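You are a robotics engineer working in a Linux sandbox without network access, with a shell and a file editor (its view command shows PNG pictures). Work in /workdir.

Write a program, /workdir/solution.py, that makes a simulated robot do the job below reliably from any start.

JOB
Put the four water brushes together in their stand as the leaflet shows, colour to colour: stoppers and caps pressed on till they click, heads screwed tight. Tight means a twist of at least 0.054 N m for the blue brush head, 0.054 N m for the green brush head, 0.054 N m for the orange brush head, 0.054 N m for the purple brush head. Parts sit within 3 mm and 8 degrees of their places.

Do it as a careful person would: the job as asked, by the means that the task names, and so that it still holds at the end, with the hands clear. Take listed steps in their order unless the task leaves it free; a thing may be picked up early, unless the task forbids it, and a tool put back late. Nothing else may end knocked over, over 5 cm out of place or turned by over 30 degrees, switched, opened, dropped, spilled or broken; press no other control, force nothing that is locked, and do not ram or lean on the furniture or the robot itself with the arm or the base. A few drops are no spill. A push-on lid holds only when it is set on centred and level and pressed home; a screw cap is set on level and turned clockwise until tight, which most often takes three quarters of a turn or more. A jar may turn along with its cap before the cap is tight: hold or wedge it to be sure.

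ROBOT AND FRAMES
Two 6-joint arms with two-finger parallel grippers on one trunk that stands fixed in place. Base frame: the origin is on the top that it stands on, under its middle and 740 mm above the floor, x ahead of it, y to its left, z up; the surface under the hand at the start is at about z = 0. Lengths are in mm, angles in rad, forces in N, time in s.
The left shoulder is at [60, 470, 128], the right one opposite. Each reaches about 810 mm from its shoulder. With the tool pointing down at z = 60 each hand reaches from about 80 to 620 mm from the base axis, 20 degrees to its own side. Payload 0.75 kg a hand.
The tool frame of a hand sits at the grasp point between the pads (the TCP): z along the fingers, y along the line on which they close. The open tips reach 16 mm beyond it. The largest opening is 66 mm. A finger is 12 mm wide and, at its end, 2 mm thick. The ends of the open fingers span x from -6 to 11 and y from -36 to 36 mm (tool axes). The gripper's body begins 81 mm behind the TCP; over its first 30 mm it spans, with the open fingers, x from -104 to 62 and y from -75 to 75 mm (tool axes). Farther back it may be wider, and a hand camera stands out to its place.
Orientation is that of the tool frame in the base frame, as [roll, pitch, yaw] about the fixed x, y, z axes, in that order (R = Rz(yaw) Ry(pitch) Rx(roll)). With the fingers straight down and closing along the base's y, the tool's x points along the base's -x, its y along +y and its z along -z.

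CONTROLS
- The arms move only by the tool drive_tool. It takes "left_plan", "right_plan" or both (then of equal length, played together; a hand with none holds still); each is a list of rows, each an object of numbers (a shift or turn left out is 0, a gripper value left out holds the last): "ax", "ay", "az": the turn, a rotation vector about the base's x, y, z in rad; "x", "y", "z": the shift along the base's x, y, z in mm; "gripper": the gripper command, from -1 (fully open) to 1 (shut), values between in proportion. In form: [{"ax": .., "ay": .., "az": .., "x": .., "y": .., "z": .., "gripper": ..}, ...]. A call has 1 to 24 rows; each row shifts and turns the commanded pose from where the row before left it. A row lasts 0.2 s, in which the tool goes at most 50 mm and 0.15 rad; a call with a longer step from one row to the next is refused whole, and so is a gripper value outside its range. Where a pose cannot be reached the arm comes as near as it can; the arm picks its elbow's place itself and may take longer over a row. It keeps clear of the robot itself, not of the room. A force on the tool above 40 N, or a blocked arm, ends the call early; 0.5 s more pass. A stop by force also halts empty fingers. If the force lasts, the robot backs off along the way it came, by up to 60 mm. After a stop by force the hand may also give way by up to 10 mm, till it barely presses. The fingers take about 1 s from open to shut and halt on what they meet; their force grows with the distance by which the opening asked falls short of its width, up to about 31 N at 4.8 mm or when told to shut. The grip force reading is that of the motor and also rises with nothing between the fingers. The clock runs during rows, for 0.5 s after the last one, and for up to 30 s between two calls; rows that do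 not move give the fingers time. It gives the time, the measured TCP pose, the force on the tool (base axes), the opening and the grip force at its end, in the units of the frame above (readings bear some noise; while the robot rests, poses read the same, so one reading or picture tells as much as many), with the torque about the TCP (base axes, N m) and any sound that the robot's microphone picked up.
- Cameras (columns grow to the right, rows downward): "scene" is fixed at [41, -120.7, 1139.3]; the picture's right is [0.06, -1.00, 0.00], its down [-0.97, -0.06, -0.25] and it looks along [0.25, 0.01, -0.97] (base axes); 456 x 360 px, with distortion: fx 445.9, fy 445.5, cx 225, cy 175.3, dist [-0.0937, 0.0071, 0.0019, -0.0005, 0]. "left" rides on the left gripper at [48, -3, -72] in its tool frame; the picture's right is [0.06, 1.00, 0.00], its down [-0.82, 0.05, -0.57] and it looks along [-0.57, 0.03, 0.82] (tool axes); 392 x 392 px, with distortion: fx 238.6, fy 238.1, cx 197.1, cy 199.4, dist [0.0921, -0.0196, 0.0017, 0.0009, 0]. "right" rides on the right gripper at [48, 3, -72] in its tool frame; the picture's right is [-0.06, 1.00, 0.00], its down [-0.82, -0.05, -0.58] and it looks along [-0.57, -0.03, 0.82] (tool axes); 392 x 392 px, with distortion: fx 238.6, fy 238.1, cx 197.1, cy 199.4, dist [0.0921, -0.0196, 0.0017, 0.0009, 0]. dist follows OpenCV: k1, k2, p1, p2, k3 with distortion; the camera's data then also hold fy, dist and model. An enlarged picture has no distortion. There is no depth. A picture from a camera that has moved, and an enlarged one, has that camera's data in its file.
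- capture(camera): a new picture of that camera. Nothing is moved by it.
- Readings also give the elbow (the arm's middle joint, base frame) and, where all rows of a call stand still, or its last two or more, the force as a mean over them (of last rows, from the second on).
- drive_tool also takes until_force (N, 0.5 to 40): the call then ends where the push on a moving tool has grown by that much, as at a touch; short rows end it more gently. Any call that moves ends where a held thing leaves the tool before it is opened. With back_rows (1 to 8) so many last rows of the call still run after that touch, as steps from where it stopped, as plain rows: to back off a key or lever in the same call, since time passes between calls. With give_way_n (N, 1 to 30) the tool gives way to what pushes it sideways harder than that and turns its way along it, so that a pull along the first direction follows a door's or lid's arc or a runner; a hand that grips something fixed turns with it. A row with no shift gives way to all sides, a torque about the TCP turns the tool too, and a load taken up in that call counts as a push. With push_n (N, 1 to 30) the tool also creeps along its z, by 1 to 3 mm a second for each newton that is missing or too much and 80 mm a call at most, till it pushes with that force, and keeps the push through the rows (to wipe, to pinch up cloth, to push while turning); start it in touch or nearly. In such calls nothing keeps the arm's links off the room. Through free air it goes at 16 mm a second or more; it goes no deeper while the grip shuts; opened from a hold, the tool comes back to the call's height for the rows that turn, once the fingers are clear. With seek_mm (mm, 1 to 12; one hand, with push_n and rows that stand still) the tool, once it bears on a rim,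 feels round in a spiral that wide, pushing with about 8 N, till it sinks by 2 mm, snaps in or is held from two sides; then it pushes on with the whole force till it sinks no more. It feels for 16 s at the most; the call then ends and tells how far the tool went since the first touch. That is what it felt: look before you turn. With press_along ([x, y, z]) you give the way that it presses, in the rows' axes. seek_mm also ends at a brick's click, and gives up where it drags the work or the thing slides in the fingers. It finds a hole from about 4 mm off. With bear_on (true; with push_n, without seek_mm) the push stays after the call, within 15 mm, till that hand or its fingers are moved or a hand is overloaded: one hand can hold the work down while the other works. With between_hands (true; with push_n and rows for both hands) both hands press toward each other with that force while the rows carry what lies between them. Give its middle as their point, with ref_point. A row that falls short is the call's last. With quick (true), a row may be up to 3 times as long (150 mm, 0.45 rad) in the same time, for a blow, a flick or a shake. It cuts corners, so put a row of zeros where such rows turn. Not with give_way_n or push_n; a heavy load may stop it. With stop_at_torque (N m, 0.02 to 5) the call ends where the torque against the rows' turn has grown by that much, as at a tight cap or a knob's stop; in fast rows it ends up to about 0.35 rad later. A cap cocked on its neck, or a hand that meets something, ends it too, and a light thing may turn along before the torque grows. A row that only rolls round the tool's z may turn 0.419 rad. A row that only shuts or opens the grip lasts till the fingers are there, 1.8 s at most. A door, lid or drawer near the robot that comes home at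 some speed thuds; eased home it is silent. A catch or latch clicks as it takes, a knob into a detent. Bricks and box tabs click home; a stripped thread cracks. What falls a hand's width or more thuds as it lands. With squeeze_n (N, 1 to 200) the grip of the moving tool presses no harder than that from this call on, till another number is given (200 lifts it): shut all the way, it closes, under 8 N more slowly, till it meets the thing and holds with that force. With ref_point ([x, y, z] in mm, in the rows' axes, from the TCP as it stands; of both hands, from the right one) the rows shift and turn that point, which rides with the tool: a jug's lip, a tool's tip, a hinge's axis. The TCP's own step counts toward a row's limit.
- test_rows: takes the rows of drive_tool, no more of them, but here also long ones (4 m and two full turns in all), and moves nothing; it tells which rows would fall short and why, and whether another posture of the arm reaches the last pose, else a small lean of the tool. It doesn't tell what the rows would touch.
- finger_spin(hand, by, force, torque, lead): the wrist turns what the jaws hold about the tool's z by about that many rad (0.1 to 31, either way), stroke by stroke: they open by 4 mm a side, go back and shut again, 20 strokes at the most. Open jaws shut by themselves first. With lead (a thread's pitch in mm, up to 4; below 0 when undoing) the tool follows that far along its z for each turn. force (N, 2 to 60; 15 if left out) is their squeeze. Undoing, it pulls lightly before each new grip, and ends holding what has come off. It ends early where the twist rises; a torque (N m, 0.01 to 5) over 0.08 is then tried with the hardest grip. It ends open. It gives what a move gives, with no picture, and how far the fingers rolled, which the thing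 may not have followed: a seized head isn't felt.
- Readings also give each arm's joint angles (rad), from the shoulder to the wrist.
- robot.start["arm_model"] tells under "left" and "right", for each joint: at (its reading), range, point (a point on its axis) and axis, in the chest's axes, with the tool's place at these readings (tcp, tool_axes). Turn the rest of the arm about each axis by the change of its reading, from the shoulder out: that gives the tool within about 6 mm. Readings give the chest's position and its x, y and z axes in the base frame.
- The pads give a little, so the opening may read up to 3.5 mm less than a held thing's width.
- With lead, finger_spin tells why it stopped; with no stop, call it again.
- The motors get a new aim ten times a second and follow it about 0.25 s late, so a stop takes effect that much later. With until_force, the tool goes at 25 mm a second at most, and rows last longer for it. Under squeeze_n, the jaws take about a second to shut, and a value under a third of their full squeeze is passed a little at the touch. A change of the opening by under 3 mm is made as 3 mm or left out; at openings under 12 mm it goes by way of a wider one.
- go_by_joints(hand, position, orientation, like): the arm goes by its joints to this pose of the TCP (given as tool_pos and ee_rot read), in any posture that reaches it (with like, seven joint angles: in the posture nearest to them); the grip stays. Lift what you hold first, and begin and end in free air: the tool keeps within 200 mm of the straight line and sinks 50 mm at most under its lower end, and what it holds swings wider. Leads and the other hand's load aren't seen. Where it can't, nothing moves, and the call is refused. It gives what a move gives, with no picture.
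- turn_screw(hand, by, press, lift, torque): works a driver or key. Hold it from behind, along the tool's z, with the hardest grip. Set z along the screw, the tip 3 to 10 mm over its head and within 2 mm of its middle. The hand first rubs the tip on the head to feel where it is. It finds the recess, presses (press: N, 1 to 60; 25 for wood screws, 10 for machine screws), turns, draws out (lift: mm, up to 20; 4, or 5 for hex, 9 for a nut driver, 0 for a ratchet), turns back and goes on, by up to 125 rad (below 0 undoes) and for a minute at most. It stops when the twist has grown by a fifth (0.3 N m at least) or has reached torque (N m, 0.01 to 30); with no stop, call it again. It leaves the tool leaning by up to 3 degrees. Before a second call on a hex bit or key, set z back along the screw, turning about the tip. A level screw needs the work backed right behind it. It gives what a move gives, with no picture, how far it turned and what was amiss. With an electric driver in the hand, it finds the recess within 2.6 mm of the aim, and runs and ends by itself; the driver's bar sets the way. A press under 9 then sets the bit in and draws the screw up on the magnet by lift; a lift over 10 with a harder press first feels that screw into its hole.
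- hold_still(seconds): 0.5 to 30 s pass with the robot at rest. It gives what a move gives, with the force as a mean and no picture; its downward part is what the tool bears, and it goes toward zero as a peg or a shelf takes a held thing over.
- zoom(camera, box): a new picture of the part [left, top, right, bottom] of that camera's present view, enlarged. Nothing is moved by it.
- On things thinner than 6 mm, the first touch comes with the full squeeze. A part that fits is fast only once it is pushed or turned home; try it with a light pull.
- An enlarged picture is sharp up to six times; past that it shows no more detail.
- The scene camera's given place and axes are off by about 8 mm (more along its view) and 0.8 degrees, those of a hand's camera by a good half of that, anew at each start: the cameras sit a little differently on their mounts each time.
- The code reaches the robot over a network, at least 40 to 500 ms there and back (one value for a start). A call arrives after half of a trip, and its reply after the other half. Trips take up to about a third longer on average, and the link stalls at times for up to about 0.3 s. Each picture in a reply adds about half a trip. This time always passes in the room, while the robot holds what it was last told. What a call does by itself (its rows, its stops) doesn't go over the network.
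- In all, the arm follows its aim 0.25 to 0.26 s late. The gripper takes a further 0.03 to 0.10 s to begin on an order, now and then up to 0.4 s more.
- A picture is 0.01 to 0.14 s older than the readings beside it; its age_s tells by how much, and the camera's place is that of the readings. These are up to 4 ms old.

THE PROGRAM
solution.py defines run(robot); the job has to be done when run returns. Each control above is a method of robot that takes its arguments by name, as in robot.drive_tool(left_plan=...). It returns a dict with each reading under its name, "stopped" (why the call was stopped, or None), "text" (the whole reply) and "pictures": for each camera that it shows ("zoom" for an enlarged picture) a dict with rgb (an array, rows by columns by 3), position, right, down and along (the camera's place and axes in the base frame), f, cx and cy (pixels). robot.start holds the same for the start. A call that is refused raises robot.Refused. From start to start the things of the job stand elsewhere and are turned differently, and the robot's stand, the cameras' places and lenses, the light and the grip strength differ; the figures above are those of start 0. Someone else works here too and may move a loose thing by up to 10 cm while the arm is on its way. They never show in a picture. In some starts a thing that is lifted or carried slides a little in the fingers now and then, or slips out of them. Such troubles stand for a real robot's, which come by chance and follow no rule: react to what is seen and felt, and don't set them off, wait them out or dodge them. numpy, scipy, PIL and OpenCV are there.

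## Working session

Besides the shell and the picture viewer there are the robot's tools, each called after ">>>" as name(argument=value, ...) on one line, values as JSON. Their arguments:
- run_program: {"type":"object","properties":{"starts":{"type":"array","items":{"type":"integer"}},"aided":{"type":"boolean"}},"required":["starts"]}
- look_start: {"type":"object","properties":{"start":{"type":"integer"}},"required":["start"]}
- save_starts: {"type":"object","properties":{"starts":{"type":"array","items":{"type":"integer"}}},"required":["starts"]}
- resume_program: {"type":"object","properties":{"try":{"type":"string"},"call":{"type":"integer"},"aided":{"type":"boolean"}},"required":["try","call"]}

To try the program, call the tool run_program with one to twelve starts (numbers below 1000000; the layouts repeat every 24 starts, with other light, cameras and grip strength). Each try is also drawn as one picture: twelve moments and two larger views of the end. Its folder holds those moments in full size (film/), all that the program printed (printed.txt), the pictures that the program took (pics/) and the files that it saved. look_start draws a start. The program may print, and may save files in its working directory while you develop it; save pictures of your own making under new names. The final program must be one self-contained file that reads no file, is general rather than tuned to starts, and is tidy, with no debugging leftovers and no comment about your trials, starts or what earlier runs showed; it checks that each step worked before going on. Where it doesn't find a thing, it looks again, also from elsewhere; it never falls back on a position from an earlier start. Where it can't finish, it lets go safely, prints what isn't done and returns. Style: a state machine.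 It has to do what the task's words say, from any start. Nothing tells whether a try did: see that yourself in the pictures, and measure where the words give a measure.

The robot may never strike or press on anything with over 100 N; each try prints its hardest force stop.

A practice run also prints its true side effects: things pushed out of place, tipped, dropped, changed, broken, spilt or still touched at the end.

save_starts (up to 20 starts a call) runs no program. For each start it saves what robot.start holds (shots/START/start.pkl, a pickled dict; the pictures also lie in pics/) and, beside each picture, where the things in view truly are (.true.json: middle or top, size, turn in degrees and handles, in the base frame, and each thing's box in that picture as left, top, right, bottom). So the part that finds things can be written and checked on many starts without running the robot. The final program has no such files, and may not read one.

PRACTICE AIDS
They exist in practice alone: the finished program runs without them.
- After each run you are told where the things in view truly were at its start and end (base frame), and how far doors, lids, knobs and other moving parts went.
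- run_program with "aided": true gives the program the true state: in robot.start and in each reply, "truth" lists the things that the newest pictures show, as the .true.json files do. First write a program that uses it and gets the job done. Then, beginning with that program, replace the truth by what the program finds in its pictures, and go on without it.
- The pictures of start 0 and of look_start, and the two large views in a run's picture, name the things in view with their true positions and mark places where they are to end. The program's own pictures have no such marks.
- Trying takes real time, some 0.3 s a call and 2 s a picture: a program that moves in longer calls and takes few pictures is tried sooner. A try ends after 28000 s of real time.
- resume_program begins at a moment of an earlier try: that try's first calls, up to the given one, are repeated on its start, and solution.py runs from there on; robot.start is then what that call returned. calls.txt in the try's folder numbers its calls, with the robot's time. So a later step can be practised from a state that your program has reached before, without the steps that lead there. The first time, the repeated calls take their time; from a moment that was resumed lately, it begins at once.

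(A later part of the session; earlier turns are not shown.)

```bash
cd /workdir/dev; cat src/c_stand.py src/d2_furniture.py src/d_parts.py
```

```text
# ---------------------------------------------------------------- the stand

class StandShape:
    """The stand. Its x runs along the row of holes from blue to purple; the colour marks are at -y."""
    TOP, PLATE, FLOOR = 46.0, 6.0, 16.0
    HOLE_X = dict(zip(COLOURS, (-90.0, -30.0, 30.0, 90.0)))
    G = dict(hx=11.0, hy=8.5, px=14.0, p0=-30.95, p1=-15.0, b0=-33.9, b1=26.1, s0=19.85, s1=35.7, pl=125.0, w0=-48.1, w1=40.1, ph=8.15, bl=120.0)

    def __init__(self, g=None):
        g = self.g = g or self.G
        rows = []

        def line(a, b, inward, colour, n, facing, hole=None):
            a, b = np.array(a, float), np.array(b, float)
            for t in (np.arange(n) + 1) / (n + 1):
                rows.append((a + t * (b - a), unit(b - a), inward, colour, facing, hole))

        def rectangle(centre, u, v, colour, facing, hole=None):
            centre = np.array(centre, float)
            for a, b, n in ((u, v, 5), (v, u, 4)):
                for s in (1, -1):
                    line(centre + s * b - a, centre + s * b + a, -s * unit(b), colour, n, facing, hole)

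        for colour, x in self.HOLE_X.items():
            rectangle((x, 0, self.TOP), g["hx"] * X, g["hy"] * Y, DARK, Z, colour)
            if colour != "orange":
                rectangle((x, (g["p0"] + g["p1"]) / 2, self.TOP), g["px"] * X, (g["p1"] - g["p0"]) / 2 * Y, colour, Z)
                rectangle((x, g["b0"], (g["s0"] + g["s1"]) / 2), g["px"] * X, (g["s1"] - g["s0"]) / 2 * Z, colour, -Y)
        for s, block, plate in ((-1, g["b0"], g["w0"]), (1, g["b1"], g["w1"])):
            line((-120, block, g["ph"]), (120, block, g["ph"]), s * Y, DARK, 14, s * Y)
            line((-120, plate, 0), (120, plate, 0), Z, DARK, 14, s * Y)
        self.all = Edges(*list(zip(*rows))[:4])
        self.facing = np.array([row[4] for row in rows])
        self.hole = np.array([row[5] or "" for row in rows])
        self.filled = set()

    def marks(self, colour, eye):
        """Corners of the marks of a colour that can be seen from a point."""
        g, x = self.g, self.HOLE_X[colour]
        top = box_corners((x - g["px"], g["p0"], self.TOP), (x + g["px"], g["p1"], self.TOP))
        side = box_corners((x - g["px"], g["b0"], g["s0"]), (x + g["px"], g["b0"], g["s1"]))
        return [top, side] if eye[1] < g["b0"] else [top]

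    def edges(self, view, pose):
        to_eye = unit(pose.local(view.camera.p) - self.all.points)
        keep = ((to_eye * self.facing).sum(1) > 0.15) & (view.camera.local(pose(self.all.points))[:, 2] > 25)
        return self.all.only(keep & ~np.isin(self.hole, list(self.filled)))


def contrast_score(view, shape, pose):
    """A rough measure of how well a shape's edges lie on those of the picture."""
    edges = shape.edges(view, pose)
    if len(edges.points) == 0:
        return 0.0
    inner, outer = (view.project(pose(edges.points + s * edges.inward)) for s in (2.5, -2.5))
    seen = view.sample(view.open, inner[None], 0)[0] > 0.99
    score = 0.0
    for colour in set(edges.colours[seen]):
        take = seen & (edges.colours == colour)
        step = view.sample(view.map(colour), inner[take][None]) - view.sample(view.map(colour), outer[take][None])
        score += np.clip(step, -0.4, 0.4).sum()
    return score


def stand_guesses(view):
    """Poses of the stand that would put two of its colour marks on patches in the picture."""
    g = StandShape.G
    marks = {}
    for colour in ("blue", "green", "purple"):
        marks[colour] = []
        for pixels in blobs((view.map(colour) > 0.5) & (view.open > 0.5), 12):
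            if view.rays(pixels.mean(0))[2] < -0.3:
                points = view.on_level(pixels, StandShape.TOP)
                if 6 < np.sqrt(points.var(0).sum()) < 15:
                    marks[colour].append(points.mean(0))
    for one, two in itertools.combinations(marks, 2):
        gap = StandShape.HOLE_X[two] - StandShape.HOLE_X[one]
        for a, b in itertools.product(marks[one], marks[two]):
            stretch = norm(b - a) / gap
            if 0.8 < stretch < 1.25:
                middle = view.camera.p + ((a + b) / 2 - view.camera.p) / stretch
                R = rot_z(np.arctan2(*(b - a)[1::-1]))
                mark = [(StandShape.HOLE_X[one] + StandShape.HOLE_X[two]) / 2, (g["p0"] + g["p1"]) / 2, StandShape.TOP]
                yield Pose(R, middle - R @ mark)


def fit_stand(view, shape, expected):
    """The stand as it appears in a view, sought at the expected pose first and then anywhere."""
    spread, best = (30, 30, 30, 0.1, 0.1, 0.1), Fit(None)
    if expected is not None:
        best = fit_pose(shape, [view], expected, spread, (4, 3, 2, 1.5, 1))
    if best.share < 0.75:
        guesses = sorted(stand_guesses(view), key=lambda pose: -contrast_score(view, shape, pose))
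        for guess in guesses[:3]:
            fit = fit_pose(shape, [view], guess, spread, (7, 5, 4, 3, 2, 1.5, 1))
            if fit.count * fit.share > best.count * best.share:
                best = fit
    return best if best.share > 0.6 and best.count > 70 else None


# ---------------------------------------------------------------- the peg board and the leaflet

class BoardShape:
    """The peg board. Its x runs along the row of holes, which is at -y."""
    TOP = 14.0
    G = dict(hx=95.0, y0=-80.0, y1=80.0, pitch=48.0, row=-55.0, hr=4.6)  #DBG

    def __init__(self, g=None):
        g = self.g = g or self.G
        self.holes = np.array([(k * g["pitch"], g["row"], self.TOP) for k in (-1.5, -0.5, 0.5, 1.5)])
        corners = np.array([(-g["hx"], g["y0"], self.TOP), (g["hx"], g["y0"], self.TOP), (g["hx"], g["y1"], self.TOP), (-g["hx"], g["y1"], self.TOP)])
        sides = [Edges.line(a, b, np.cross(Z, unit(b - a)), LIGHT, 16) for a, b in zip(corners, np.roll(corners, -1, 0))]
        self.all = Edges.joined(sides + [Edges.circle(hole, g["hr"], DARK, 8) for hole in self.holes])
        self.pegs = np.array([(x, y, 0) for x in self.holes[:, 0] for y in (0, 55)])

    def edges(self, view, pose):
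        return self.all

    def distance(self, points):
        """How far points, in its own frame, are from it."""
        pegs = norm(points[:, None, :2] - self.pegs[:, :2], axis=2).min(1) - 6
        above = points[:, 2] - 21.5
        pegs = np.hypot(np.maximum(pegs, 0), np.maximum(above, 0)) + np.minimum(np.maximum(pegs, above), 0)
        return np.minimum(pegs, box_distance(points, (-95, -80, -20), (95, 80, self.TOP)))

    def guesses(self, view):
        """Poses that would put two of its holes on dark spots in a picture."""
        dark = view.map(DARK)
        spots = []
        for pixels in blobs((dark - cv2.blur(dark, (25, 25)) > 0.3) & (view.open > 0.5), 20):
            points = view.on_level(pixels, self.TOP)
            spread = np.sqrt(np.linalg.eigvalsh(np.cov(points[:, :2].T)))
            if 1.3 < spread[0] and spread[1] < 3.2:
                spots.append(points.mean(0))
        for a, b in itertools.permutations(spots, 2):
            R = rot_z(np.arctan2(*(b - a)[1::-1]))
            for one, two in itertools.combinations(self.holes, 2):
                if abs(norm(b - a) / norm(two - one) - 1) < 0.06:
                    yield Pose(R, (a + b) / 2 - R @ (one + two) / 2)

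    def find(self, views):
        guesses = [pose for view in views for pose in self.guesses(view)]
        if not guesses:
            return None
        pose = max(guesses, key=lambda pose: sum(contrast_score(view, self, pose) for view in views))
        fit = fit_pose(self, views, pose, (10, 10, 1.5, 0.004, 0.004, 0.1), (5, 4, 3, 2, 2))
        return fit if fit.share > 0.3 else None


class LeafletShape:
    """The leaflet's front. Its frame is at the middle of its foot, with x towards its back."""
    HALF, HEIGHT, LEAN = 210.0, 266.0, rad(20)

    def __init__(self):
        up = rot_y(self.LEAN) @ Z
        self.all = Edges.joined([Edges.line(-self.HALF * Y + up, self.HALF * Y + up, up, PAPER, 30)] +
                                [Edges.line(s * self.HALF * Y, s * self.HALF * Y + 50 * up, -s * Y, PAPER, 9) for s in (1, -1)])
        depth = self.HEIGHT * np.tan(self.LEAN)
        self.corners = np.array([(x, y, z) for x, z in ((0, 0), (2 * depth, 0), (depth, self.HEIGHT)) for y in (-self.HALF, self.HALF)])

    def edges(self, view, pose):
        return self.all

    def find(self, views):
        shifts = np.array(list(itertools.product(np.arange(400, 620, 4.0), np.arange(-120, 121, 6.0), [0])))
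        best = (0, None)
        views = [view for view in views if (view.map(PAPER) * view.open > 0.6).mean() > 0.01]
        for yaw in rad(np.arange(-10, 10.1, 1.25)):
            score = np.zeros(len(shifts))
            sides = [shifts[:, None] + (self.all.points + gap * self.all.inward) @ rot_z(yaw).T for gap in (5, -6)]
            for view in views:
                inner, outer = (view.project(points) for points in sides)
                seen = view.sample(view.open, inner, 0) * view.sample(view.open, outer, 0)
                score += (seen * (view.sample(view.map(PAPER), inner) - view.sample(view.map(PAPER), outer))).sum(1)
            best = max(best, (score.max(), Pose(rot_z(yaw), shifts[score.argmax()])), key=lambda item: item[0])
        if best[1] is None:
            return None
        fit = fit_pose(self, views, best[1], (10, 10, 0.1, 0.001, 0.001, 0.05), (7, 5, 3, 3))
        return fit if fit.count > 15 else None


# ---------------------------------------------------------------- the parts

KINDS = ("barrel", "stopper", "head", "cap")
SEAT = {"barrel": 0.0, "stopper": 88.0, "head": 85.0, "cap": 111.0}  # above the barrel's bottom


def ring(height, half_x, half_y=None, power=2.0):
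    """Points round a circle, or round a superellipse."""
    angles = np.arange(40) * np.pi / 20
    round_ = np.column_stack([np.cos(angles), np.sin(angles)])
    flat = round_ / norm(round_, power, axis=1, keepdims=True) * [half_x, half_y or half_x]
    return np.column_stack([flat, np.full(40, float(height))])


def depth_in(polygon, pixels):
    """How far pixels lie inside a convex polygon."""
    side = np.roll(polygon, -1, 0) - polygon
    normals = unit(np.column_stack([-side[:, 1], side[:, 0]]))
    normals *= np.sign(((polygon.mean(0) - polygon) * normals).sum())
    return ((pixels[:, None] - polygon) * normals).sum(2).min(1)


class Shape:
    """Convex pieces of one colour, and the seams at which the colour ends on a surface."""

    def __init__(self, colour, pieces, seams=(), lowest=-np.inf):
        self.colour, self.pieces, self.seams, self.lowest = colour, pieces, seams, lowest

    def edges(self, view, pose):
        """The outline as a camera sees it, above the lowest height."""
        scale = view.scale(pose(self.pieces[-1].mean(0)))
        pixels = [view.project(pose(piece)) for piece in self.pieces]
        orders = [cv2.convexHull(p.astype(np.float32), returnPoints=False)[:, 0] for p in pixels]
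        hulls = [p[order] for p, order in zip(pixels, orders)]
        found = []
        for piece, order, hull in zip(self.pieces, orders, hulls):
            a, b = piece[order], piece[np.roll(order, -1)]
            lengths = norm(np.roll(hull, -1, 0) - hull, axis=1)
            total = np.cumsum(lengths)
            at = np.linspace(0, total[-1], int(np.clip(total[-1] / 3, 14, 40 + total[-1] / scale / 2.5)), endpoint=False)
            k = np.searchsorted(total, at, "right")
            points = b[k] + (a[k] - b[k]) * ((total[k] - at) / lengths[k])[:, None]
            keep = np.ones(len(k), bool)
            for other in hulls:
                if other is not hull:
                    keep &= depth_in(other, view.project(pose(points))) < -0.5 * scale
            for seam in self.seams:
                keep &= np.abs(points[:, 2] - seam.points[0, 2]) > 0.5
            found.append(Edges(points, unit(b - a)[k], piece.mean(0) - points, [self.colour] * len(k)).only(keep))
        eye = pose.local(view.camera.p)
        found += [seam.only((unit(eye - seam.points) * unit(seam.points * [1, 1, 0])).sum(1) > 0.35) for seam in self.seams]
        edges = Edges.joined(found)
        return edges.only(pose(edges.points)[:, 2] > self.lowest)


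class Part(Shape):
    """A part of a brush. Its z runs from the bottom up, as it stands in the finished brush."""
    TIP = {"blue": (1.9, 56), "green": (2.7, 59), "orange": (3.0, 62), "purple": (3.6, 63)}
    G = dict(bx=10.5, by=8.0, bc=5.0, bl=85.1, bn=97.0, nr=6.55, e0=0.79, e1=4.0, e2=0.92, e3=2.5, n1=3.0, n2=5.9, sr=6.0, sn=4.0, s9=9.0, sl=18.0, hr=9.75, h26=26.0, hc=6.7, h34=34.0, h44=44.0, cr=9.0, c0=10.0, c1=32.5, cl=45.4)  #DBG

    def __init__(self, kind, colour, g=None):
        self.kind, self.name = kind, f"{colour} {kind}"
        self.pose = None
        self.grip = None
        self.holder = None
        self.placed = False
        self.done = False
        self.fastened = False
        self.last_seen = None
        self.failures = 0
        self.tried = []
        g = g or self.G
        tip, tuft = self.TIP[colour]
        bx, by, bc = g["bx"], g["by"], g["bc"]
        # Convex coloured pieces as rings; seams where the colour ends on the surface; solid drums.
        pieces, seams, drums = {
            "barrel": ([[(0, bx * g["e0"], by * g["e0"], bc), (g["e1"], bx, by, bc), (g["bl"] - g["e3"], bx, by, bc), (g["bl"], bx * g["e2"], by * g["e2"], bc)],
                        [(g["bl"], g["nr"]), (g["bn"] - g["n1"], g["nr"]), (g["bn"], g["n2"])]], [],
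                       [(2.6, 0, 85, 8.6), (-2.6, 0, 85, 8.6), (0, 85, 97, 6.6)]),
            "stopper": ([[(0, 2.9), (2, g["sn"]), (g["s9"], g["sn"])], [(g["s9"], g["sr"]), (g["sl"] - 1, g["sr"]), (g["sl"], g["sr"] - 1)]], [],
                        [(0, 0, 9, 4), (0, 9, 18, 6)]),
            "head": ([[(0, g["hr"] - 0.35), (2, g["hr"]), (g["h26"] - 2, g["hr"]), (g["h26"], g["hr"] - 0.55)], [(g["h26"], g["hc"]), (g["h34"], g["hc"]), (g["h44"], tip)]], [],
                     [(0, 0, 26, 9.75), (0, 26, 39, 6.7), (0, 39, tuft, tip + 0.5)]),
            "cap": ([[(0, g["cr"]), (g["c0"], g["cr"])], [(g["c1"], g["cr"]), (g["cl"] - 2.1, g["cr"]), (g["cl"], g["cr"] - 1.4)]], [(g["c0"], -Z), (g["c1"], Z)],
                    [(0, 0, 45.4, 9)])}[kind]
        super().__init__(colour, [np.vstack([ring(*r) for r in piece]) for piece in pieces],
                         [Edges.circle(height * Z, g["cr"], colour, 28, inward) for height, inward in seams])
        self.drums = np.array(drums, float)
        self.length = self.drums[:, 2].max()
        self.radius = {"barrel": 10.5, "stopper": 6.0, "head": 9.75, "cap": 9.0}[kind]
        self.middle = {"barrel": 44.0, "stopper": 12.0, "head": 15.0, "cap": 23.0}[kind]

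    def where(self):
        """Its pose, whether it is held or not; None where that is not known."""
        return self.holder.tool() * self.grip if self.holder else self.pose

    def width_at(self, heights):
        """Half the width of the coloured pieces; 0 where there are none."""
        found = np.zeros_like(heights)
        for piece in self.pieces:
            rings = piece.reshape(-1, 40, 3)
            found = np.maximum(found, np.interp(heights, rings[:, 0, 2], rings[:, 0, 0], 0, 0))
        return found

    def corners(self, pose=None):
        """Its convex pieces, in place."""
        return [(pose or self.pose)(piece[::2]) for piece in self.pieces]

    def ends(self, pose=None):
        return (pose or self.pose)([0 * Z, self.length * Z])

    def centre(self, pose=None):
        return (pose or self.pose)(self.middle * Z)

    def distance(self, points):
        """How far points are from it."""
        x, y, z = (column[:, None] for column in self.pose.local(points).T)
        middle, low, high, radius = self.drums.T
        out, along = np.hypot(x - middle, y) - radius, np.maximum(low - z, z - high)
        return (np.hypot(np.maximum(out, 0), np.maximum(along, 0)) + np.minimum(np.maximum(out, along), 0)).min(1)

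    def underside(self):
        return float(np.vstack(self.corners())[:, 2].min())

    def balls(self, pose):
        """Balls (x, y, z, radius) that fill it."""
        rows = []
        for x, low, high, r in self.drums:
            end = min(r, (high - low) / 2)
            rows += [(*pose([x, 0, z]), r) for z in np.linspace(low + end, high - end, 1 + int((high - low) / r / 1.5))]
        return np.array(rows)

    def lying(self, centre, yaw):
        """Its pose when it lies with its middle at a point, its y upward."""
        R = rot_z(yaw) @ np.column_stack([Y, Z, X])
        return Pose(R, centre - R @ Z * self.middle)

    def flipped(self, pose):
        """The pose with top and bottom of the coloured pieces exchanged."""
        return pose * Pose(rot_y(np.pi), self.pieces[1][:, 2].max() * Z)

    def match(self, view, image, centres, yaws):
        """For lying poses (centres by yaws), the area in mm2 by which the part's colour outweighs its lack."""
        step = {"barrel": 4.0, "stopper": 1.8}.get(self.kind, 2.8)
        s, w = (a.ravel() for a in np.meshgrid(np.arange(step / 2, self.length, step), step * np.arange(-3, 4)))
        cover = np.clip((self.width_at(s) - np.abs(w)) / step + 0.5, 0, 1) * (self.width_at(s) > 0)
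        if self.kind == "cap":
            cover -= 0.3 * (np.abs(s - 21.3) < 5) * (np.abs(w) < 7)
        s, w, cover = s[cover != 0] - self.middle, w[cover != 0], cover[cover != 0]
        axes = np.column_stack([np.cos(yaws), np.sin(yaws), 0 * yaws])
        sides = unit(np.cross(axes, centres.mean(0) - view.camera.p))
        offsets = s[:, None] * axes[:, None] + w[:, None] * sides[:, None]
        return view.sample(image, view.project(centres[:, None, None] + offsets), 0) @ cover * step ** 2


LYING_SPREAD = (10, 3, 10, 0.2, 0.4, 0.02)


def fit_either_way(part, views, pose, spread, reaches):
    """Fits a part as it is expected to lie and the other way round; returns the better fit."""
    starts = [pose] + ([part.flipped(pose)] if part.kind != "head" else [])
    return max((fit_pose(part, views, start, spread, reaches) for start in starts), key=lambda fit: fit.share)


def measure_part(part, views, level_at):
    """Fits a loose part in several views, trying each way in which it may rest."""
    pose, centre = part.pose, part.centre()
    fits = [fit_either_way(part, views, pose, (5, 5, 5, 0.3, 0.3, 0.03), (5, 4, 3, 2, 1.5, 1))]
    if fits[0].share < 0.8:
        starts = [part.lying(centre, yaw) for yaw in rad(np.arange(0, 180, 30)) if part.kind == "stopper"]
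        if part.kind == "barrel":
            starts.append(Pose(pose.R @ rot_z(np.pi / 2), pose.p))
        fits += [fit_either_way(part, views, start, (5, 5, 5, 0.3, 0.3, 0.03), (4, 3, 2, 1.5, 1)) for start in starts]
    return max(fits, key=lambda fit: fit.share)


def colour_image(view, colour):
    """How much a colour stands out in a view, with enclosed gleams filled in."""
    value = view.map(colour)
    if colour == "orange":
        side = int(np.clip(34 * view.scale(view.on_level(view.size / 2, 9)), 15, 200))
        value = value - np.maximum(cv2.morphologyEx(value, cv2.MORPH_OPEN, np.ones((side, side))), 0) + 0.1
    mask = ((value > 0.5) * view.open).astype(np.uint8)
    outlines = cv2.findContours(mask, cv2.RETR_EXTERNAL, cv2.CHAIN_APPROX_SIMPLE)[0]
    filled = cv2.drawContours(mask.copy(), outlines, -1, 1, -1)
    return np.where(filled > mask, 0.9, value).astype(np.float32)


def spot_parts(view, parts, level_at):
    """Explains the patches of one colour in a view by the given parts.

    Returns (part, fit, share in sight) for each patch; level_at tells what a point lies on.
    """
    found, value = [], colour_image(view, parts[0].colour)
    for _ in range(10):
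        mask = cv2.morphologyEx(((value > 0.5) * view.open).astype(np.uint8), cv2.MORPH_OPEN, np.ones((3, 3)))
        pixels = max(blobs(mask, 12), key=len, default=None)
        if pixels is None:
            break
        columns, rows = pixels.astype(int).T
        height = level_at(view.on_level(pixels.mean(0), 16)) + 8
        points = view.on_level(pixels, height)
        if view.rays(pixels.mean(0))[2] > -0.35 or len(pixels) < 20 * view.scale(points.mean(0)) ** 2:
            value[rows, columns] = 0
            continue
        image = (np.clip(value / min(np.percentile(value[rows, columns], 60), 1.0), 0, 1) - 0.42) * view.open
        cells = np.unique(np.round(points / [2.5, 2.5, height]), axis=0) * [2.5, 2.5, height]
        cells = cells[::1 + len(cells) // 250]
        options = []
        for part in parts:
            yaws = rad(np.arange(0, 360, {"barrel": 7.5, "stopper": 20}.get(part.kind, 12)))
            shift = 16 * np.column_stack([np.cos(yaws), np.sin(yaws), 0 * yaws]) * (part.kind == "cap")
            scores = np.hstack([part.match(view, image, cells - s, yaws[k:k + 1]) for k, s in enumerate(shift)])
            i, k = np.unravel_index(np.argmax(scores), scores.shape)
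            options.append((scores[i, k], part, part.lying(cells[i] - shift[k], yaws[k])))
        _, part, pose = max(options, key=lambda option: option[0])
        fit = fit_either_way(part, [view], pose, LYING_SPREAD, (4, 3, 2, 1.5, 1))
        if fit.share < 0.5:
            fit = Fit(pose)
        found.append((part, fit, float(view.sees(np.vstack(part.corners(fit.pose))[None]).mean())))
        rest = view.without(part.corners(fit.pose), 2.5).open > 0.5
        if rest[rows, columns].mean() > 0.8 or fit.share == 0:
            rest[rows, columns] = False
        value = value * rest
    return found
```

```bash
cd /workdir/dev; cat src/e_world.py src/g_plans.py
```

```text
# ---------------------------------------------------------------- what the arms must keep clear of

def box_distance(points, low, high):
    beyond = np.maximum(np.array(low) - points, points - np.array(high))
    return norm(np.maximum(beyond, 0), axis=1) + np.minimum(beyond.max(1), 0)


def rod_distances(points, starts, ends):
    """Distances of points (rows) from line segments (columns)."""
    span = ends - starts
    offset = points[:, None] - starts
    t = np.clip((offset * span).sum(2) / ((span ** 2).sum(1) + 1e-9), 0, 1)
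    return norm(offset - t[..., None] * span, axis=2)


def drum_distance(points, centre, radius, top):
    out, up = norm(points[:, :2] - centre[:2], axis=1) - radius, points[:, 2] - top
    return np.hypot(np.maximum(out, 0), np.maximum(up, 0)) + np.minimum(np.maximum(out, up), 0)


HAND_BALLS = np.array(
    [(x, y, -85, 15) for x in (-11, 11) for y in (-64, -40, -14, 14, 40, 64)]
    + [(50, 0, -82, 14), (32, 0, -86, 10), (-52, 0, -120, 18), (-12, 0, -112, 33), (0, 0, -150, 44), (0, 0, -197, 42)]
    + [(x, y, z, 19) for x, z in ((-102, -110), (-80, -120)) for y in (-11, 11)], float)


def finger_balls(opening):
    """The fingers' surfaces as small balls (x, y, z, radius) in the tool frame."""
    rows = []
    for z in (15.5, 12, 8, 4, 0, -6, -13, -21, -30, -40, -52, -64):
        back = np.interp(z, (-64, -40, 0, 16), (-22, -26, -8, -1.5))
        front = np.interp(z, (-64, -40, 0, 16), (26, 31, 11, 6.5))
        thick = np.interp(z, (-64, -40, -20, 0, 16), (27, 26, 19, 10, 2))
        r = 0.5 if z > 10 else min(0.3 * thick, 6)
        margin = np.clip((4 - z) / 10, 0, 4)
        rows += [(x, side * (opening / 2 + y), z, r + margin) for side in (1, -1) for y in (r, thick - r)
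                 for x in (back + r, (back + front) / 2, front - r)]
    return np.array(rows)


def box_corners(low, high):
    return np.array(list(itertools.product(*zip(low, high))), float)


class World:
    """The room, which is fixed, and the things on the table as far as they are known."""
    BACK_WALL, SIDE_WALL = 715.0, -630.0
    OTHER_WORK = ((230, 420, 0), (720, 1500, 40))

    def __init__(self):
        self.stand_shape, self.board_shape, self.leaflet_shape = StandShape(), BoardShape(), LeafletShape()
        self.stand = None
        self.board = None
        self.leaflet = None
        self.parts = {(kind, colour): Part(kind, colour) for kind in KINDS for colour in COLOURS}
        self.arms = []
        self.floor = 70.0

    def known(self):
        return [part for part in self.parts.values() if part.pose is not None]

    def loose(self):
        return [part for part in self.known() if not part.placed]

    def below(self, part):
        """The parts of the same brush that go on before it."""
        return [self.parts[kind, part.colour] for kind in KINDS[:KINDS.index(part.kind)]]

    def hole(self, colour):
        return self.stand * Pose(p=(StandShape.HOLE_X[colour], 0, StandShape.FLOOR))

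    def seat(self, part):
        """Its pose in the finished brush."""
        if part.kind == "barrel":
            return self.hole(part.colour)
        return self.parts["barrel", part.colour].pose * Pose(p=SEAT[part.kind] * Z)

    def nearest_arm(self, point):
        return min(self.arms, key=lambda arm: norm(point - arm.chain.shoulder))

    def stack(self, parts):
        """The shape of parts that stand on each other, in the frame of the lowest."""
        base = parts[0].pose.inverse()
        pieces = [(base * part.pose)(piece) for part in parts for piece in part.pieces]
        return Shape(parts[0].colour, pieces, parts[0].seams, StandShape.TOP + 2)

    def move_brush(self, colour, pose):
        """Gives a barrel a new pose; what sits on it goes along."""
        change = pose * self.parts["barrel", colour].pose.inverse()
        for part in self.known():
            if part.placed and part.colour == colour:
                part.pose = change * part.pose

    def move_stand(self, pose):
        change, self.stand = pose * (self.stand or pose).inverse(), pose
        for part in self.known():
            if part.placed:
                part.pose = change * part.pose

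    def height_of(self, part, pose):
        """How far a part's underside is above the table or the board."""
        rings = [pose(piece).reshape(-1, 40, 3) for piece in part.pieces]
        return min(ring[:, 2].min() - self.level_at(ring.mean(0)) for piece in rings for ring in piece)

    def rested(self, part, pose, eye):
        """A pose from a single view, moved along the line of sight till it is not below the ground."""
        sight = part.centre(pose) - eye
        return pose.shifted(sight * np.clip(-self.height_of(part, pose), 0, 8) / sight[2])

    def level_at(self, point):
        """The height of what a point of the table is covered with."""
        on_board = self.board is not None and (np.abs(self.board.local(point)[:2]) < (95, 80)).all()
        return BoardShape.TOP if on_board else 0.0

    def leaflet_distance(self, points):
        pose, half = (self.leaflet, LeafletShape.HALF + 8) if self.leaflet else (flat_pose(420, 0, 0), 340)
        x, y, z = pose.local(points).T
        front = z * np.sin(LeafletShape.LEAN) - x * np.cos(LeafletShape.LEAN)
        return np.maximum(np.maximum(front, z - LeafletShape.HEIGHT), np.abs(y) - half) - 3

    def distance(self, points, arm, skip=()):
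        """How far points are from the nearest thing other than the given arm and the skipped things."""
        x, y, z = points.T
        found = [self.BACK_WALL - x, y - self.SIDE_WALL, self.leaflet_distance(points),
                 drum_distance(points, np.zeros(3), 54, 62), box_distance(points, *self.OTHER_WORK),
                 box_distance(points, (500, 500, 0), (720, 1500, 270))]
        if "table" not in skip:
            found.append(z - self.floor)
        if self.stand and "stand" not in skip:
            local, g = self.stand.local(points), StandShape.G
            found.append(box_distance(local, (-g["bl"], g["b0"], -20), (g["bl"], g["b1"], StandShape.TOP)))
            found.append(box_distance(local, (-g["pl"], g["w0"] - 1, -20), (g["pl"], g["w1"] + 1, g["ph"])))
        if self.board and "board" not in skip:
            found.append(self.board_shape.distance(self.board.local(points)))
        rods = [((0, 0, 60), (0, 0, 130), 42), ((0, 0, 130), (-110, 0, 800), 36)]
        for other in self.arms:
            base = other.chain.shoulder
            found += [drum_distance(points, base, 106, 22), drum_distance(points, base, 66, 80)]
            if other is not arm and "arms" not in skip:
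                rods += other.rods()
        starts, ends, radii = (np.array(column, float) for column in zip(*rods))
        found.append((rod_distances(points, starts, ends) - radii).min(1))
        low, high = points.min(0) - 130, points.max(0) + 130
        found += [part.distance(points) for part in self.known()
                  if part not in skip and (part.pose.p > low).all() and (part.pose.p < high).all()]
        return np.min(found, 0)

    def clearance(self, arm, q, opening=None, skip=(), load=True):
        """The least gap between the arm at true joint angles q, with its load, and anything else."""
        tool, joints, _ = arm.chain.links(q)
        shoulder, elbow, wrist = joints[1:4]
        balls = np.vstack([arm.hand_balls(opening)] + ([arm.load.balls(arm.load.grip)] if load and arm.load else []))
        hand = tool(balls[:, :3])
        forearm = wrist + np.outer((0.17, 0.33, 0.55, 0.78, 1.0), elbow - wrist)
        gaps = self.distance(np.vstack([hand, forearm]), arm, skip) - np.r_[balls[:, 3], 42, 42, 32, 32, 44]
        own = rod_distances(hand, np.array([shoulder - 60 * Z, shoulder]), np.array([shoulder + 30 * Z, elbow]))
        return float(min(gaps.min(), (own - [88, 40] - balls[:, 3:]).min()))

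    def table_view(self, view):
        """The view without the things that bear colours but are no loose parts."""
        g = StandShape.G
        things = [self.stand(box_corners((-g["bl"], g["b0"], 6), (g["bl"], g["b1"], StandShape.TOP))),
                  box_corners(*self.OTHER_WORK), box_corners((-200, -900, 0), (800, self.SIDE_WALL, 300))]
        if self.leaflet:
            things.append(self.leaflet(self.leaflet_shape.corners))
        things += [corners for part in self.known() if part.placed for corners in part.corners()]
        return view.without(things, 2)

    def view_of(self, view, point, wanted=()):
        """The view without what hides the wanted parts at a point, or has their colour."""
        far = view.camera.local(point)[2]
        things = [finger for arm in self.arms if arm is not view.arm for finger in arm.fingers()]
        for part in wanted[:1]:
            things += [self.stand(mark) for mark in self.stand_shape.marks(part.colour, self.stand.local(view.camera.p))]
        for other in self.parts.values():
            where = other.where()
            if other not in wanted and where is not None:
                if any(other.colour == part.colour for part in wanted) or view.camera.local(other.centre(where))[2] < far - 8:
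                    things += other.corners(where)
        return view.without(things)


# ---------------------------------------------------------------- planning how to hold and set a part

PAD_MIDDLE = 2.5
HOVER = 45.0
DROP = 4.0


class Hold:
    """A way of holding a part.

    height: where on the part the pads are. tilt: by how much the fingers point down when the part is upright.
    side: 1 with the camera below the fingers then, -1 with the camera above.
    """
    HEIGHTS = {"barrel": (50, 62, 74), "stopper": (16,), "head": (15, 20), "cap": (28, 37)}
    TILTS = ((1, 30, 0.0), (1, 22, 0.3), (1, 12, 0.9), (1, 2, 1.6), (-1, 44, 1.2), (-1, 30, 1.8), (-1, 15, 2.4),
             (1, -15, 3.0), (-1, -15, 3.0), (1, 60, 1.0), (1, 90, 1.2))

    def __init__(self, part, height, tilt, side, cost):
        self.part, self.height, self.tilt, self.side, self.cost = part, height, tilt, side, cost

    @classmethod
    def all_for(cls, part):
        holds = [cls(part, height, rad(tilt), side, cost + 0.4 * k)
                 for k, height in enumerate(cls.HEIGHTS[part.kind]) for side, tilt, cost in cls.TILTS]
        return sorted(holds, key=lambda hold: hold.cost)

    def grip(self, depth):
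        """The part's pose in the tool frame, with the pads' middle at a depth along the fingers."""
        up = np.array([-self.side * np.cos(self.tilt), 0, -np.sin(self.tilt)])
        return Pose(frame_along(up, Y), np.array([PAD_MIDDLE, 0, depth]) - self.height * up)


class Take:
    """A planned grasp: the arm, the hold, the posture at the part and the one above it."""

    def __init__(self, arm, hold, pose, grip, opening, posture, above, cost):
        self.arm, self.hold, self.pose, self.grip, self.opening = arm, hold, pose, grip, opening
        self.posture, self.above, self.cost = posture, above, cost


def spun(pose, angle):
    return Pose(pose.R @ rot_z(angle), pose.p)


def awkwardness(arm, q):
    """A cost for postures in which the arm moves badly: wrist or elbow straight, joints near their ends."""
    return (4 * max(0, 0.55 - abs(q[4])) + 3 * max(0, 0.8 - q[2]) + 3 * max(0, 0.35 - arm.chain.room(q))
            + 0.1 * abs(q[3]) + 0.3 * (q[4] < 0))


def postures_with_lift(arm, tool, lift):
    """Pairs of postures at a pose and a shift away from it, between which the arm can glide."""
    for q in arm.chain.postures(tool, 0.12):
        away = arm.chain.nearest(tool.shifted(lift), q)
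        if away is not None and arm.chain.room(away) > 0.08 and away[2] > 0.36:
            if min(abs(q[4]), abs(away[4])) > 0.22 and np.abs(away - q).max() < 0.6:
                yield q, away


class Planner:
    def __init__(self, world):
        self.world = world

    def spins(self, part, pose, hold):
        """Turns about the part's axis from which the fingers may come, each with a cost."""
        if abs(pose.axis[2]) > 0.75:
            return [(a, 0.0) for a in rad(np.arange(0, 360, 180 if part.kind == "barrel" else 30))]
        if part.kind == "barrel":
            return [(0.0, 0.0), (np.pi, 0.0)]
        level = np.arctan2(-pose.R[2, 0], pose.R[2, 1])
        return [(level + half + rad(lean), abs(lean) / 25) for lean in (0, 12, -12, 24, -24) for half in (0, np.pi)]

    def takes(self, arm, hold, pose):
        """The ways in which an arm can grasp a part that has a pose."""
        world, part = self.world, hold.part
        loose = world.loose()
        support = world.floor + world.level_at(pose(hold.height * Z))
        found = []
        for spin, cost in self.spins(part, pose, hold):
            tool = spun(pose, spin) * hold.grip(0).inverse()
            if tool.axis[2] > -0.6:
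                continue
            for opening, cramp in ((2 * part.radius + 9, 0.0), (2 * part.radius + 4.5, 0.6)):
                tips = tool([(x, y * (opening / 2 + 1), 16) for x in (-1.5, 6.5) for y in (1, -1)])
                depth = max(6.0, (support + 1.3 - tips[:, 2].min()) / -tool.axis[2])
                if depth > 13.6:
                    continue
                at = tool.shifted(-depth * tool.axis)
                for q, above in postures_with_lift(arm, at, HOVER * Z):
                    if world.clearance(arm, q, opening, [part, "arms", *loose], False) < 0.2:
                        continue
                    gap = world.clearance(arm, q, opening, [part, "arms", "table", "board"], False)
                    if gap > -3 and world.clearance(arm, above, opening, [part, "arms"], False) > 12:
                        total = hold.cost + cost + cramp + awkwardness(arm, q) + 0.25 * max(0, 3 - gap) + 2.5 * max(0, -gap)
                        total += 2.5 * sum(other is arm and np.abs(before - q).max() < 0.2 for other, before in part.tried)
                        found.append(Take(arm, hold, spun(pose, spin), hold.grip(depth), opening, q, above, total))
            if found and min(take.cost for take in found) < hold.cost + cost + 0.5:
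                break
        return sorted(found, key=lambda take: take.cost)

    def settings(self, arm, part, grip):
        """(cost, posture at the seat, posture above it) for setting a held part in its place."""
        world, found = self.world, []
        seat = world.seat(part)
        opening = 2 * part.radius + 8
        skip = [part, "arms", *world.below(part)]
        for angle in rad(np.arange(0, 360, 180 if part.kind == "barrel" else 15)):
            tool = spun(seat, angle) * grip.inverse()
            rest = DROP * (part.kind == "barrel")
            for q, above in postures_with_lift(arm, tool.shifted(rest * Z), (ENTRY[part.kind] - rest + 35) * Z):
                found.append((awkwardness(arm, q) + awkwardness(arm, above), q, above))
        clear = []
        for cost, q, above in sorted(found, key=lambda item: item[0]):
            if clear and cost > clear[0][0]:
                break
            gap = world.clearance(arm, q, opening, skip, False)
            if gap > 2 and world.clearance(arm, above, opening, skip, False) > 12:
                clear = sorted(clear + [(cost + 0.08 * max(0, 12 - gap), q, above)], key=lambda item: item[0])
        return clear

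    def direct(self, part, pose, known=None):
        """The best grasp from which a part can go straight to its place, or None."""
        known = {} if known is None else known
        best, least = None, np.inf
        for k, hold in enumerate(Hold.all_for(part)):
            for arm in self.world.arms:
                if hold.cost >= least or hold.tilt < 0:
                    continue
                if (k, arm) not in known:
                    known[k, arm] = min([s[0] for s in self.settings(arm, part, hold.grip(11))], default=np.inf)
                if hold.cost + known[k, arm] < least:
                    for take in self.takes(arm, hold, pose)[:1]:
                        if take.cost + known[k, arm] < least:
                            best, least = take, take.cost + known[k, arm]
        if best:
            best.total = least
        return best

    def from_above(self, part, point, lift, leans):
        """(arm, posture, posture above) for bringing the tool down along a set part's axis, the best first.

        point: the point of the tool that is to meet the part. The last joint is left at its middle.
        """
        found = []
        for arm, lean in itertools.product(self.world.arms, rad(leans)):
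            target = part.pose(point[0] * Z)
            outward = unit((target - arm.chain.shoulder) * [1, 1, 0])
            R = frame_along(np.tan(lean) * outward - part.pose.axis, -outward)
            tool = Pose(R, target - R @ point[1])
            for q in arm.chain.postures(tool, 0.12):
                for slant in (0, 0.1, 0.2):
                    back = np.tan(lean + slant) * outward
                    above = arm.chain.nearest(Pose(frame_along(back - Z, -outward), tool.p + lift * Z), q)
                    if above is not None and above[2] > 0.36:
                        found.append((awkwardness(arm, q) + 12 * lean + 3 * slant, arm, q, above))
                        break
        return [item[1:] for item in sorted(found, key=lambda item: item[0])]

    def sweep(self, arm, q, part):
        """The widest clear range of the last joint round a head, as turns about the tool's z."""
        angles, skip = np.linspace(-2.6, 2.6, 27), ["arms", part, *self.world.below(part)]
        clear = [self.world.clearance(arm, np.r_[q[:5], a * arm.chain.sign[5]], 28, skip) > -4 for a in angles]
        runs = [[a for a, _ in run] for free, run in itertools.groupby(zip(angles, clear), lambda item: item[1]) if free]
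        best = max(runs, key=len, default=[0.0])
        return best[0], best[-1]

    def free_spots(self, part, near):
        """Places on the table with room for a part, the nearest first."""
        spots = np.array(list(itertools.product(np.arange(130, 500, 30.0), np.arange(-420, 361, 30.0), [8.0])))
        room = self.world.distance(spots, None, [part, "table", "arms"])
        cost = norm(spots - near, axis=1) / 150 + np.maximum(0, 110 - room) / 25 + np.abs(spots[:, 0] - 300) / 120
        order = np.argsort(cost)
        return spots[order[room[order] > part.length / 2 + 18]]

    def laying(self, arm, part, grip, spot, yaw):
        """(pose, posture, posture above) for laying a held part down, or None."""
        pose = part.lying(spot, yaw)
        tool = min((spun(pose, a) * grip.inverse() for a in (0, np.pi)), key=lambda tool: tool.axis[2])
        balls = arm.hand_balls(2 * part.radius + 8)
        lowest = min(np.vstack(part.corners(tool * grip))[:, 2].min(), (tool(balls[:, :3])[:, 2] - balls[:, 3]).min())
        if np.vstack(part.corners(tool * grip))[:, 2].min() - lowest > 6:
            return None
        tool = tool.shifted((0.8 - lowest) * Z)
        for q, above in postures_with_lift(arm, tool, HOVER * Z):
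            if awkwardness(arm, q) < 1.5 and self.world.clearance(arm, q, 2 * part.radius + 8, [part, "arms", "table"], False) > 8:
                return tool * grip, q, above
        return None

    def aside(self, arm, part, grip, near, known):
        """Where to lay a held part so that it can then go straight to its place, or None."""
        best, least = None, np.inf
        for count, spot in enumerate(self.free_spots(part, near)[:120]):
            for yaw in rad(np.arange(0, 360, 45)):
                laying = self.laying(arm, part, grip, spot, yaw)
                take = laying and self.direct(part, part.lying(spot, yaw), known)
                if take and take.total < least:
                    best, least = laying, take.total
            if least < 2 + 0.1 * count:
                break
        return best

    def indirect(self, part):
        """The best grasp for laying a part elsewhere, or None."""
        takes, known = [], {}
        for hold in Hold.all_for(part):
            for arm in self.world.arms:
                for take in self.takes(arm, hold, part.pose)[:1]:
                    take.cost += 2 * abs(hold.tilt - 0.2) - hold.cost + abs(hold.height - part.middle) / 25
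                    takes.append(take)
        for take in sorted(takes, key=lambda take: take.cost)[:5]:
            if self.aside(take.arm, part, take.grip, part.centre(), known):
                return take
        return None


ENTRY = {"barrel": 30.0, "stopper": 9.0, "head": 21.0, "cap": 37.0}  # how far a part goes in from first overlap
```

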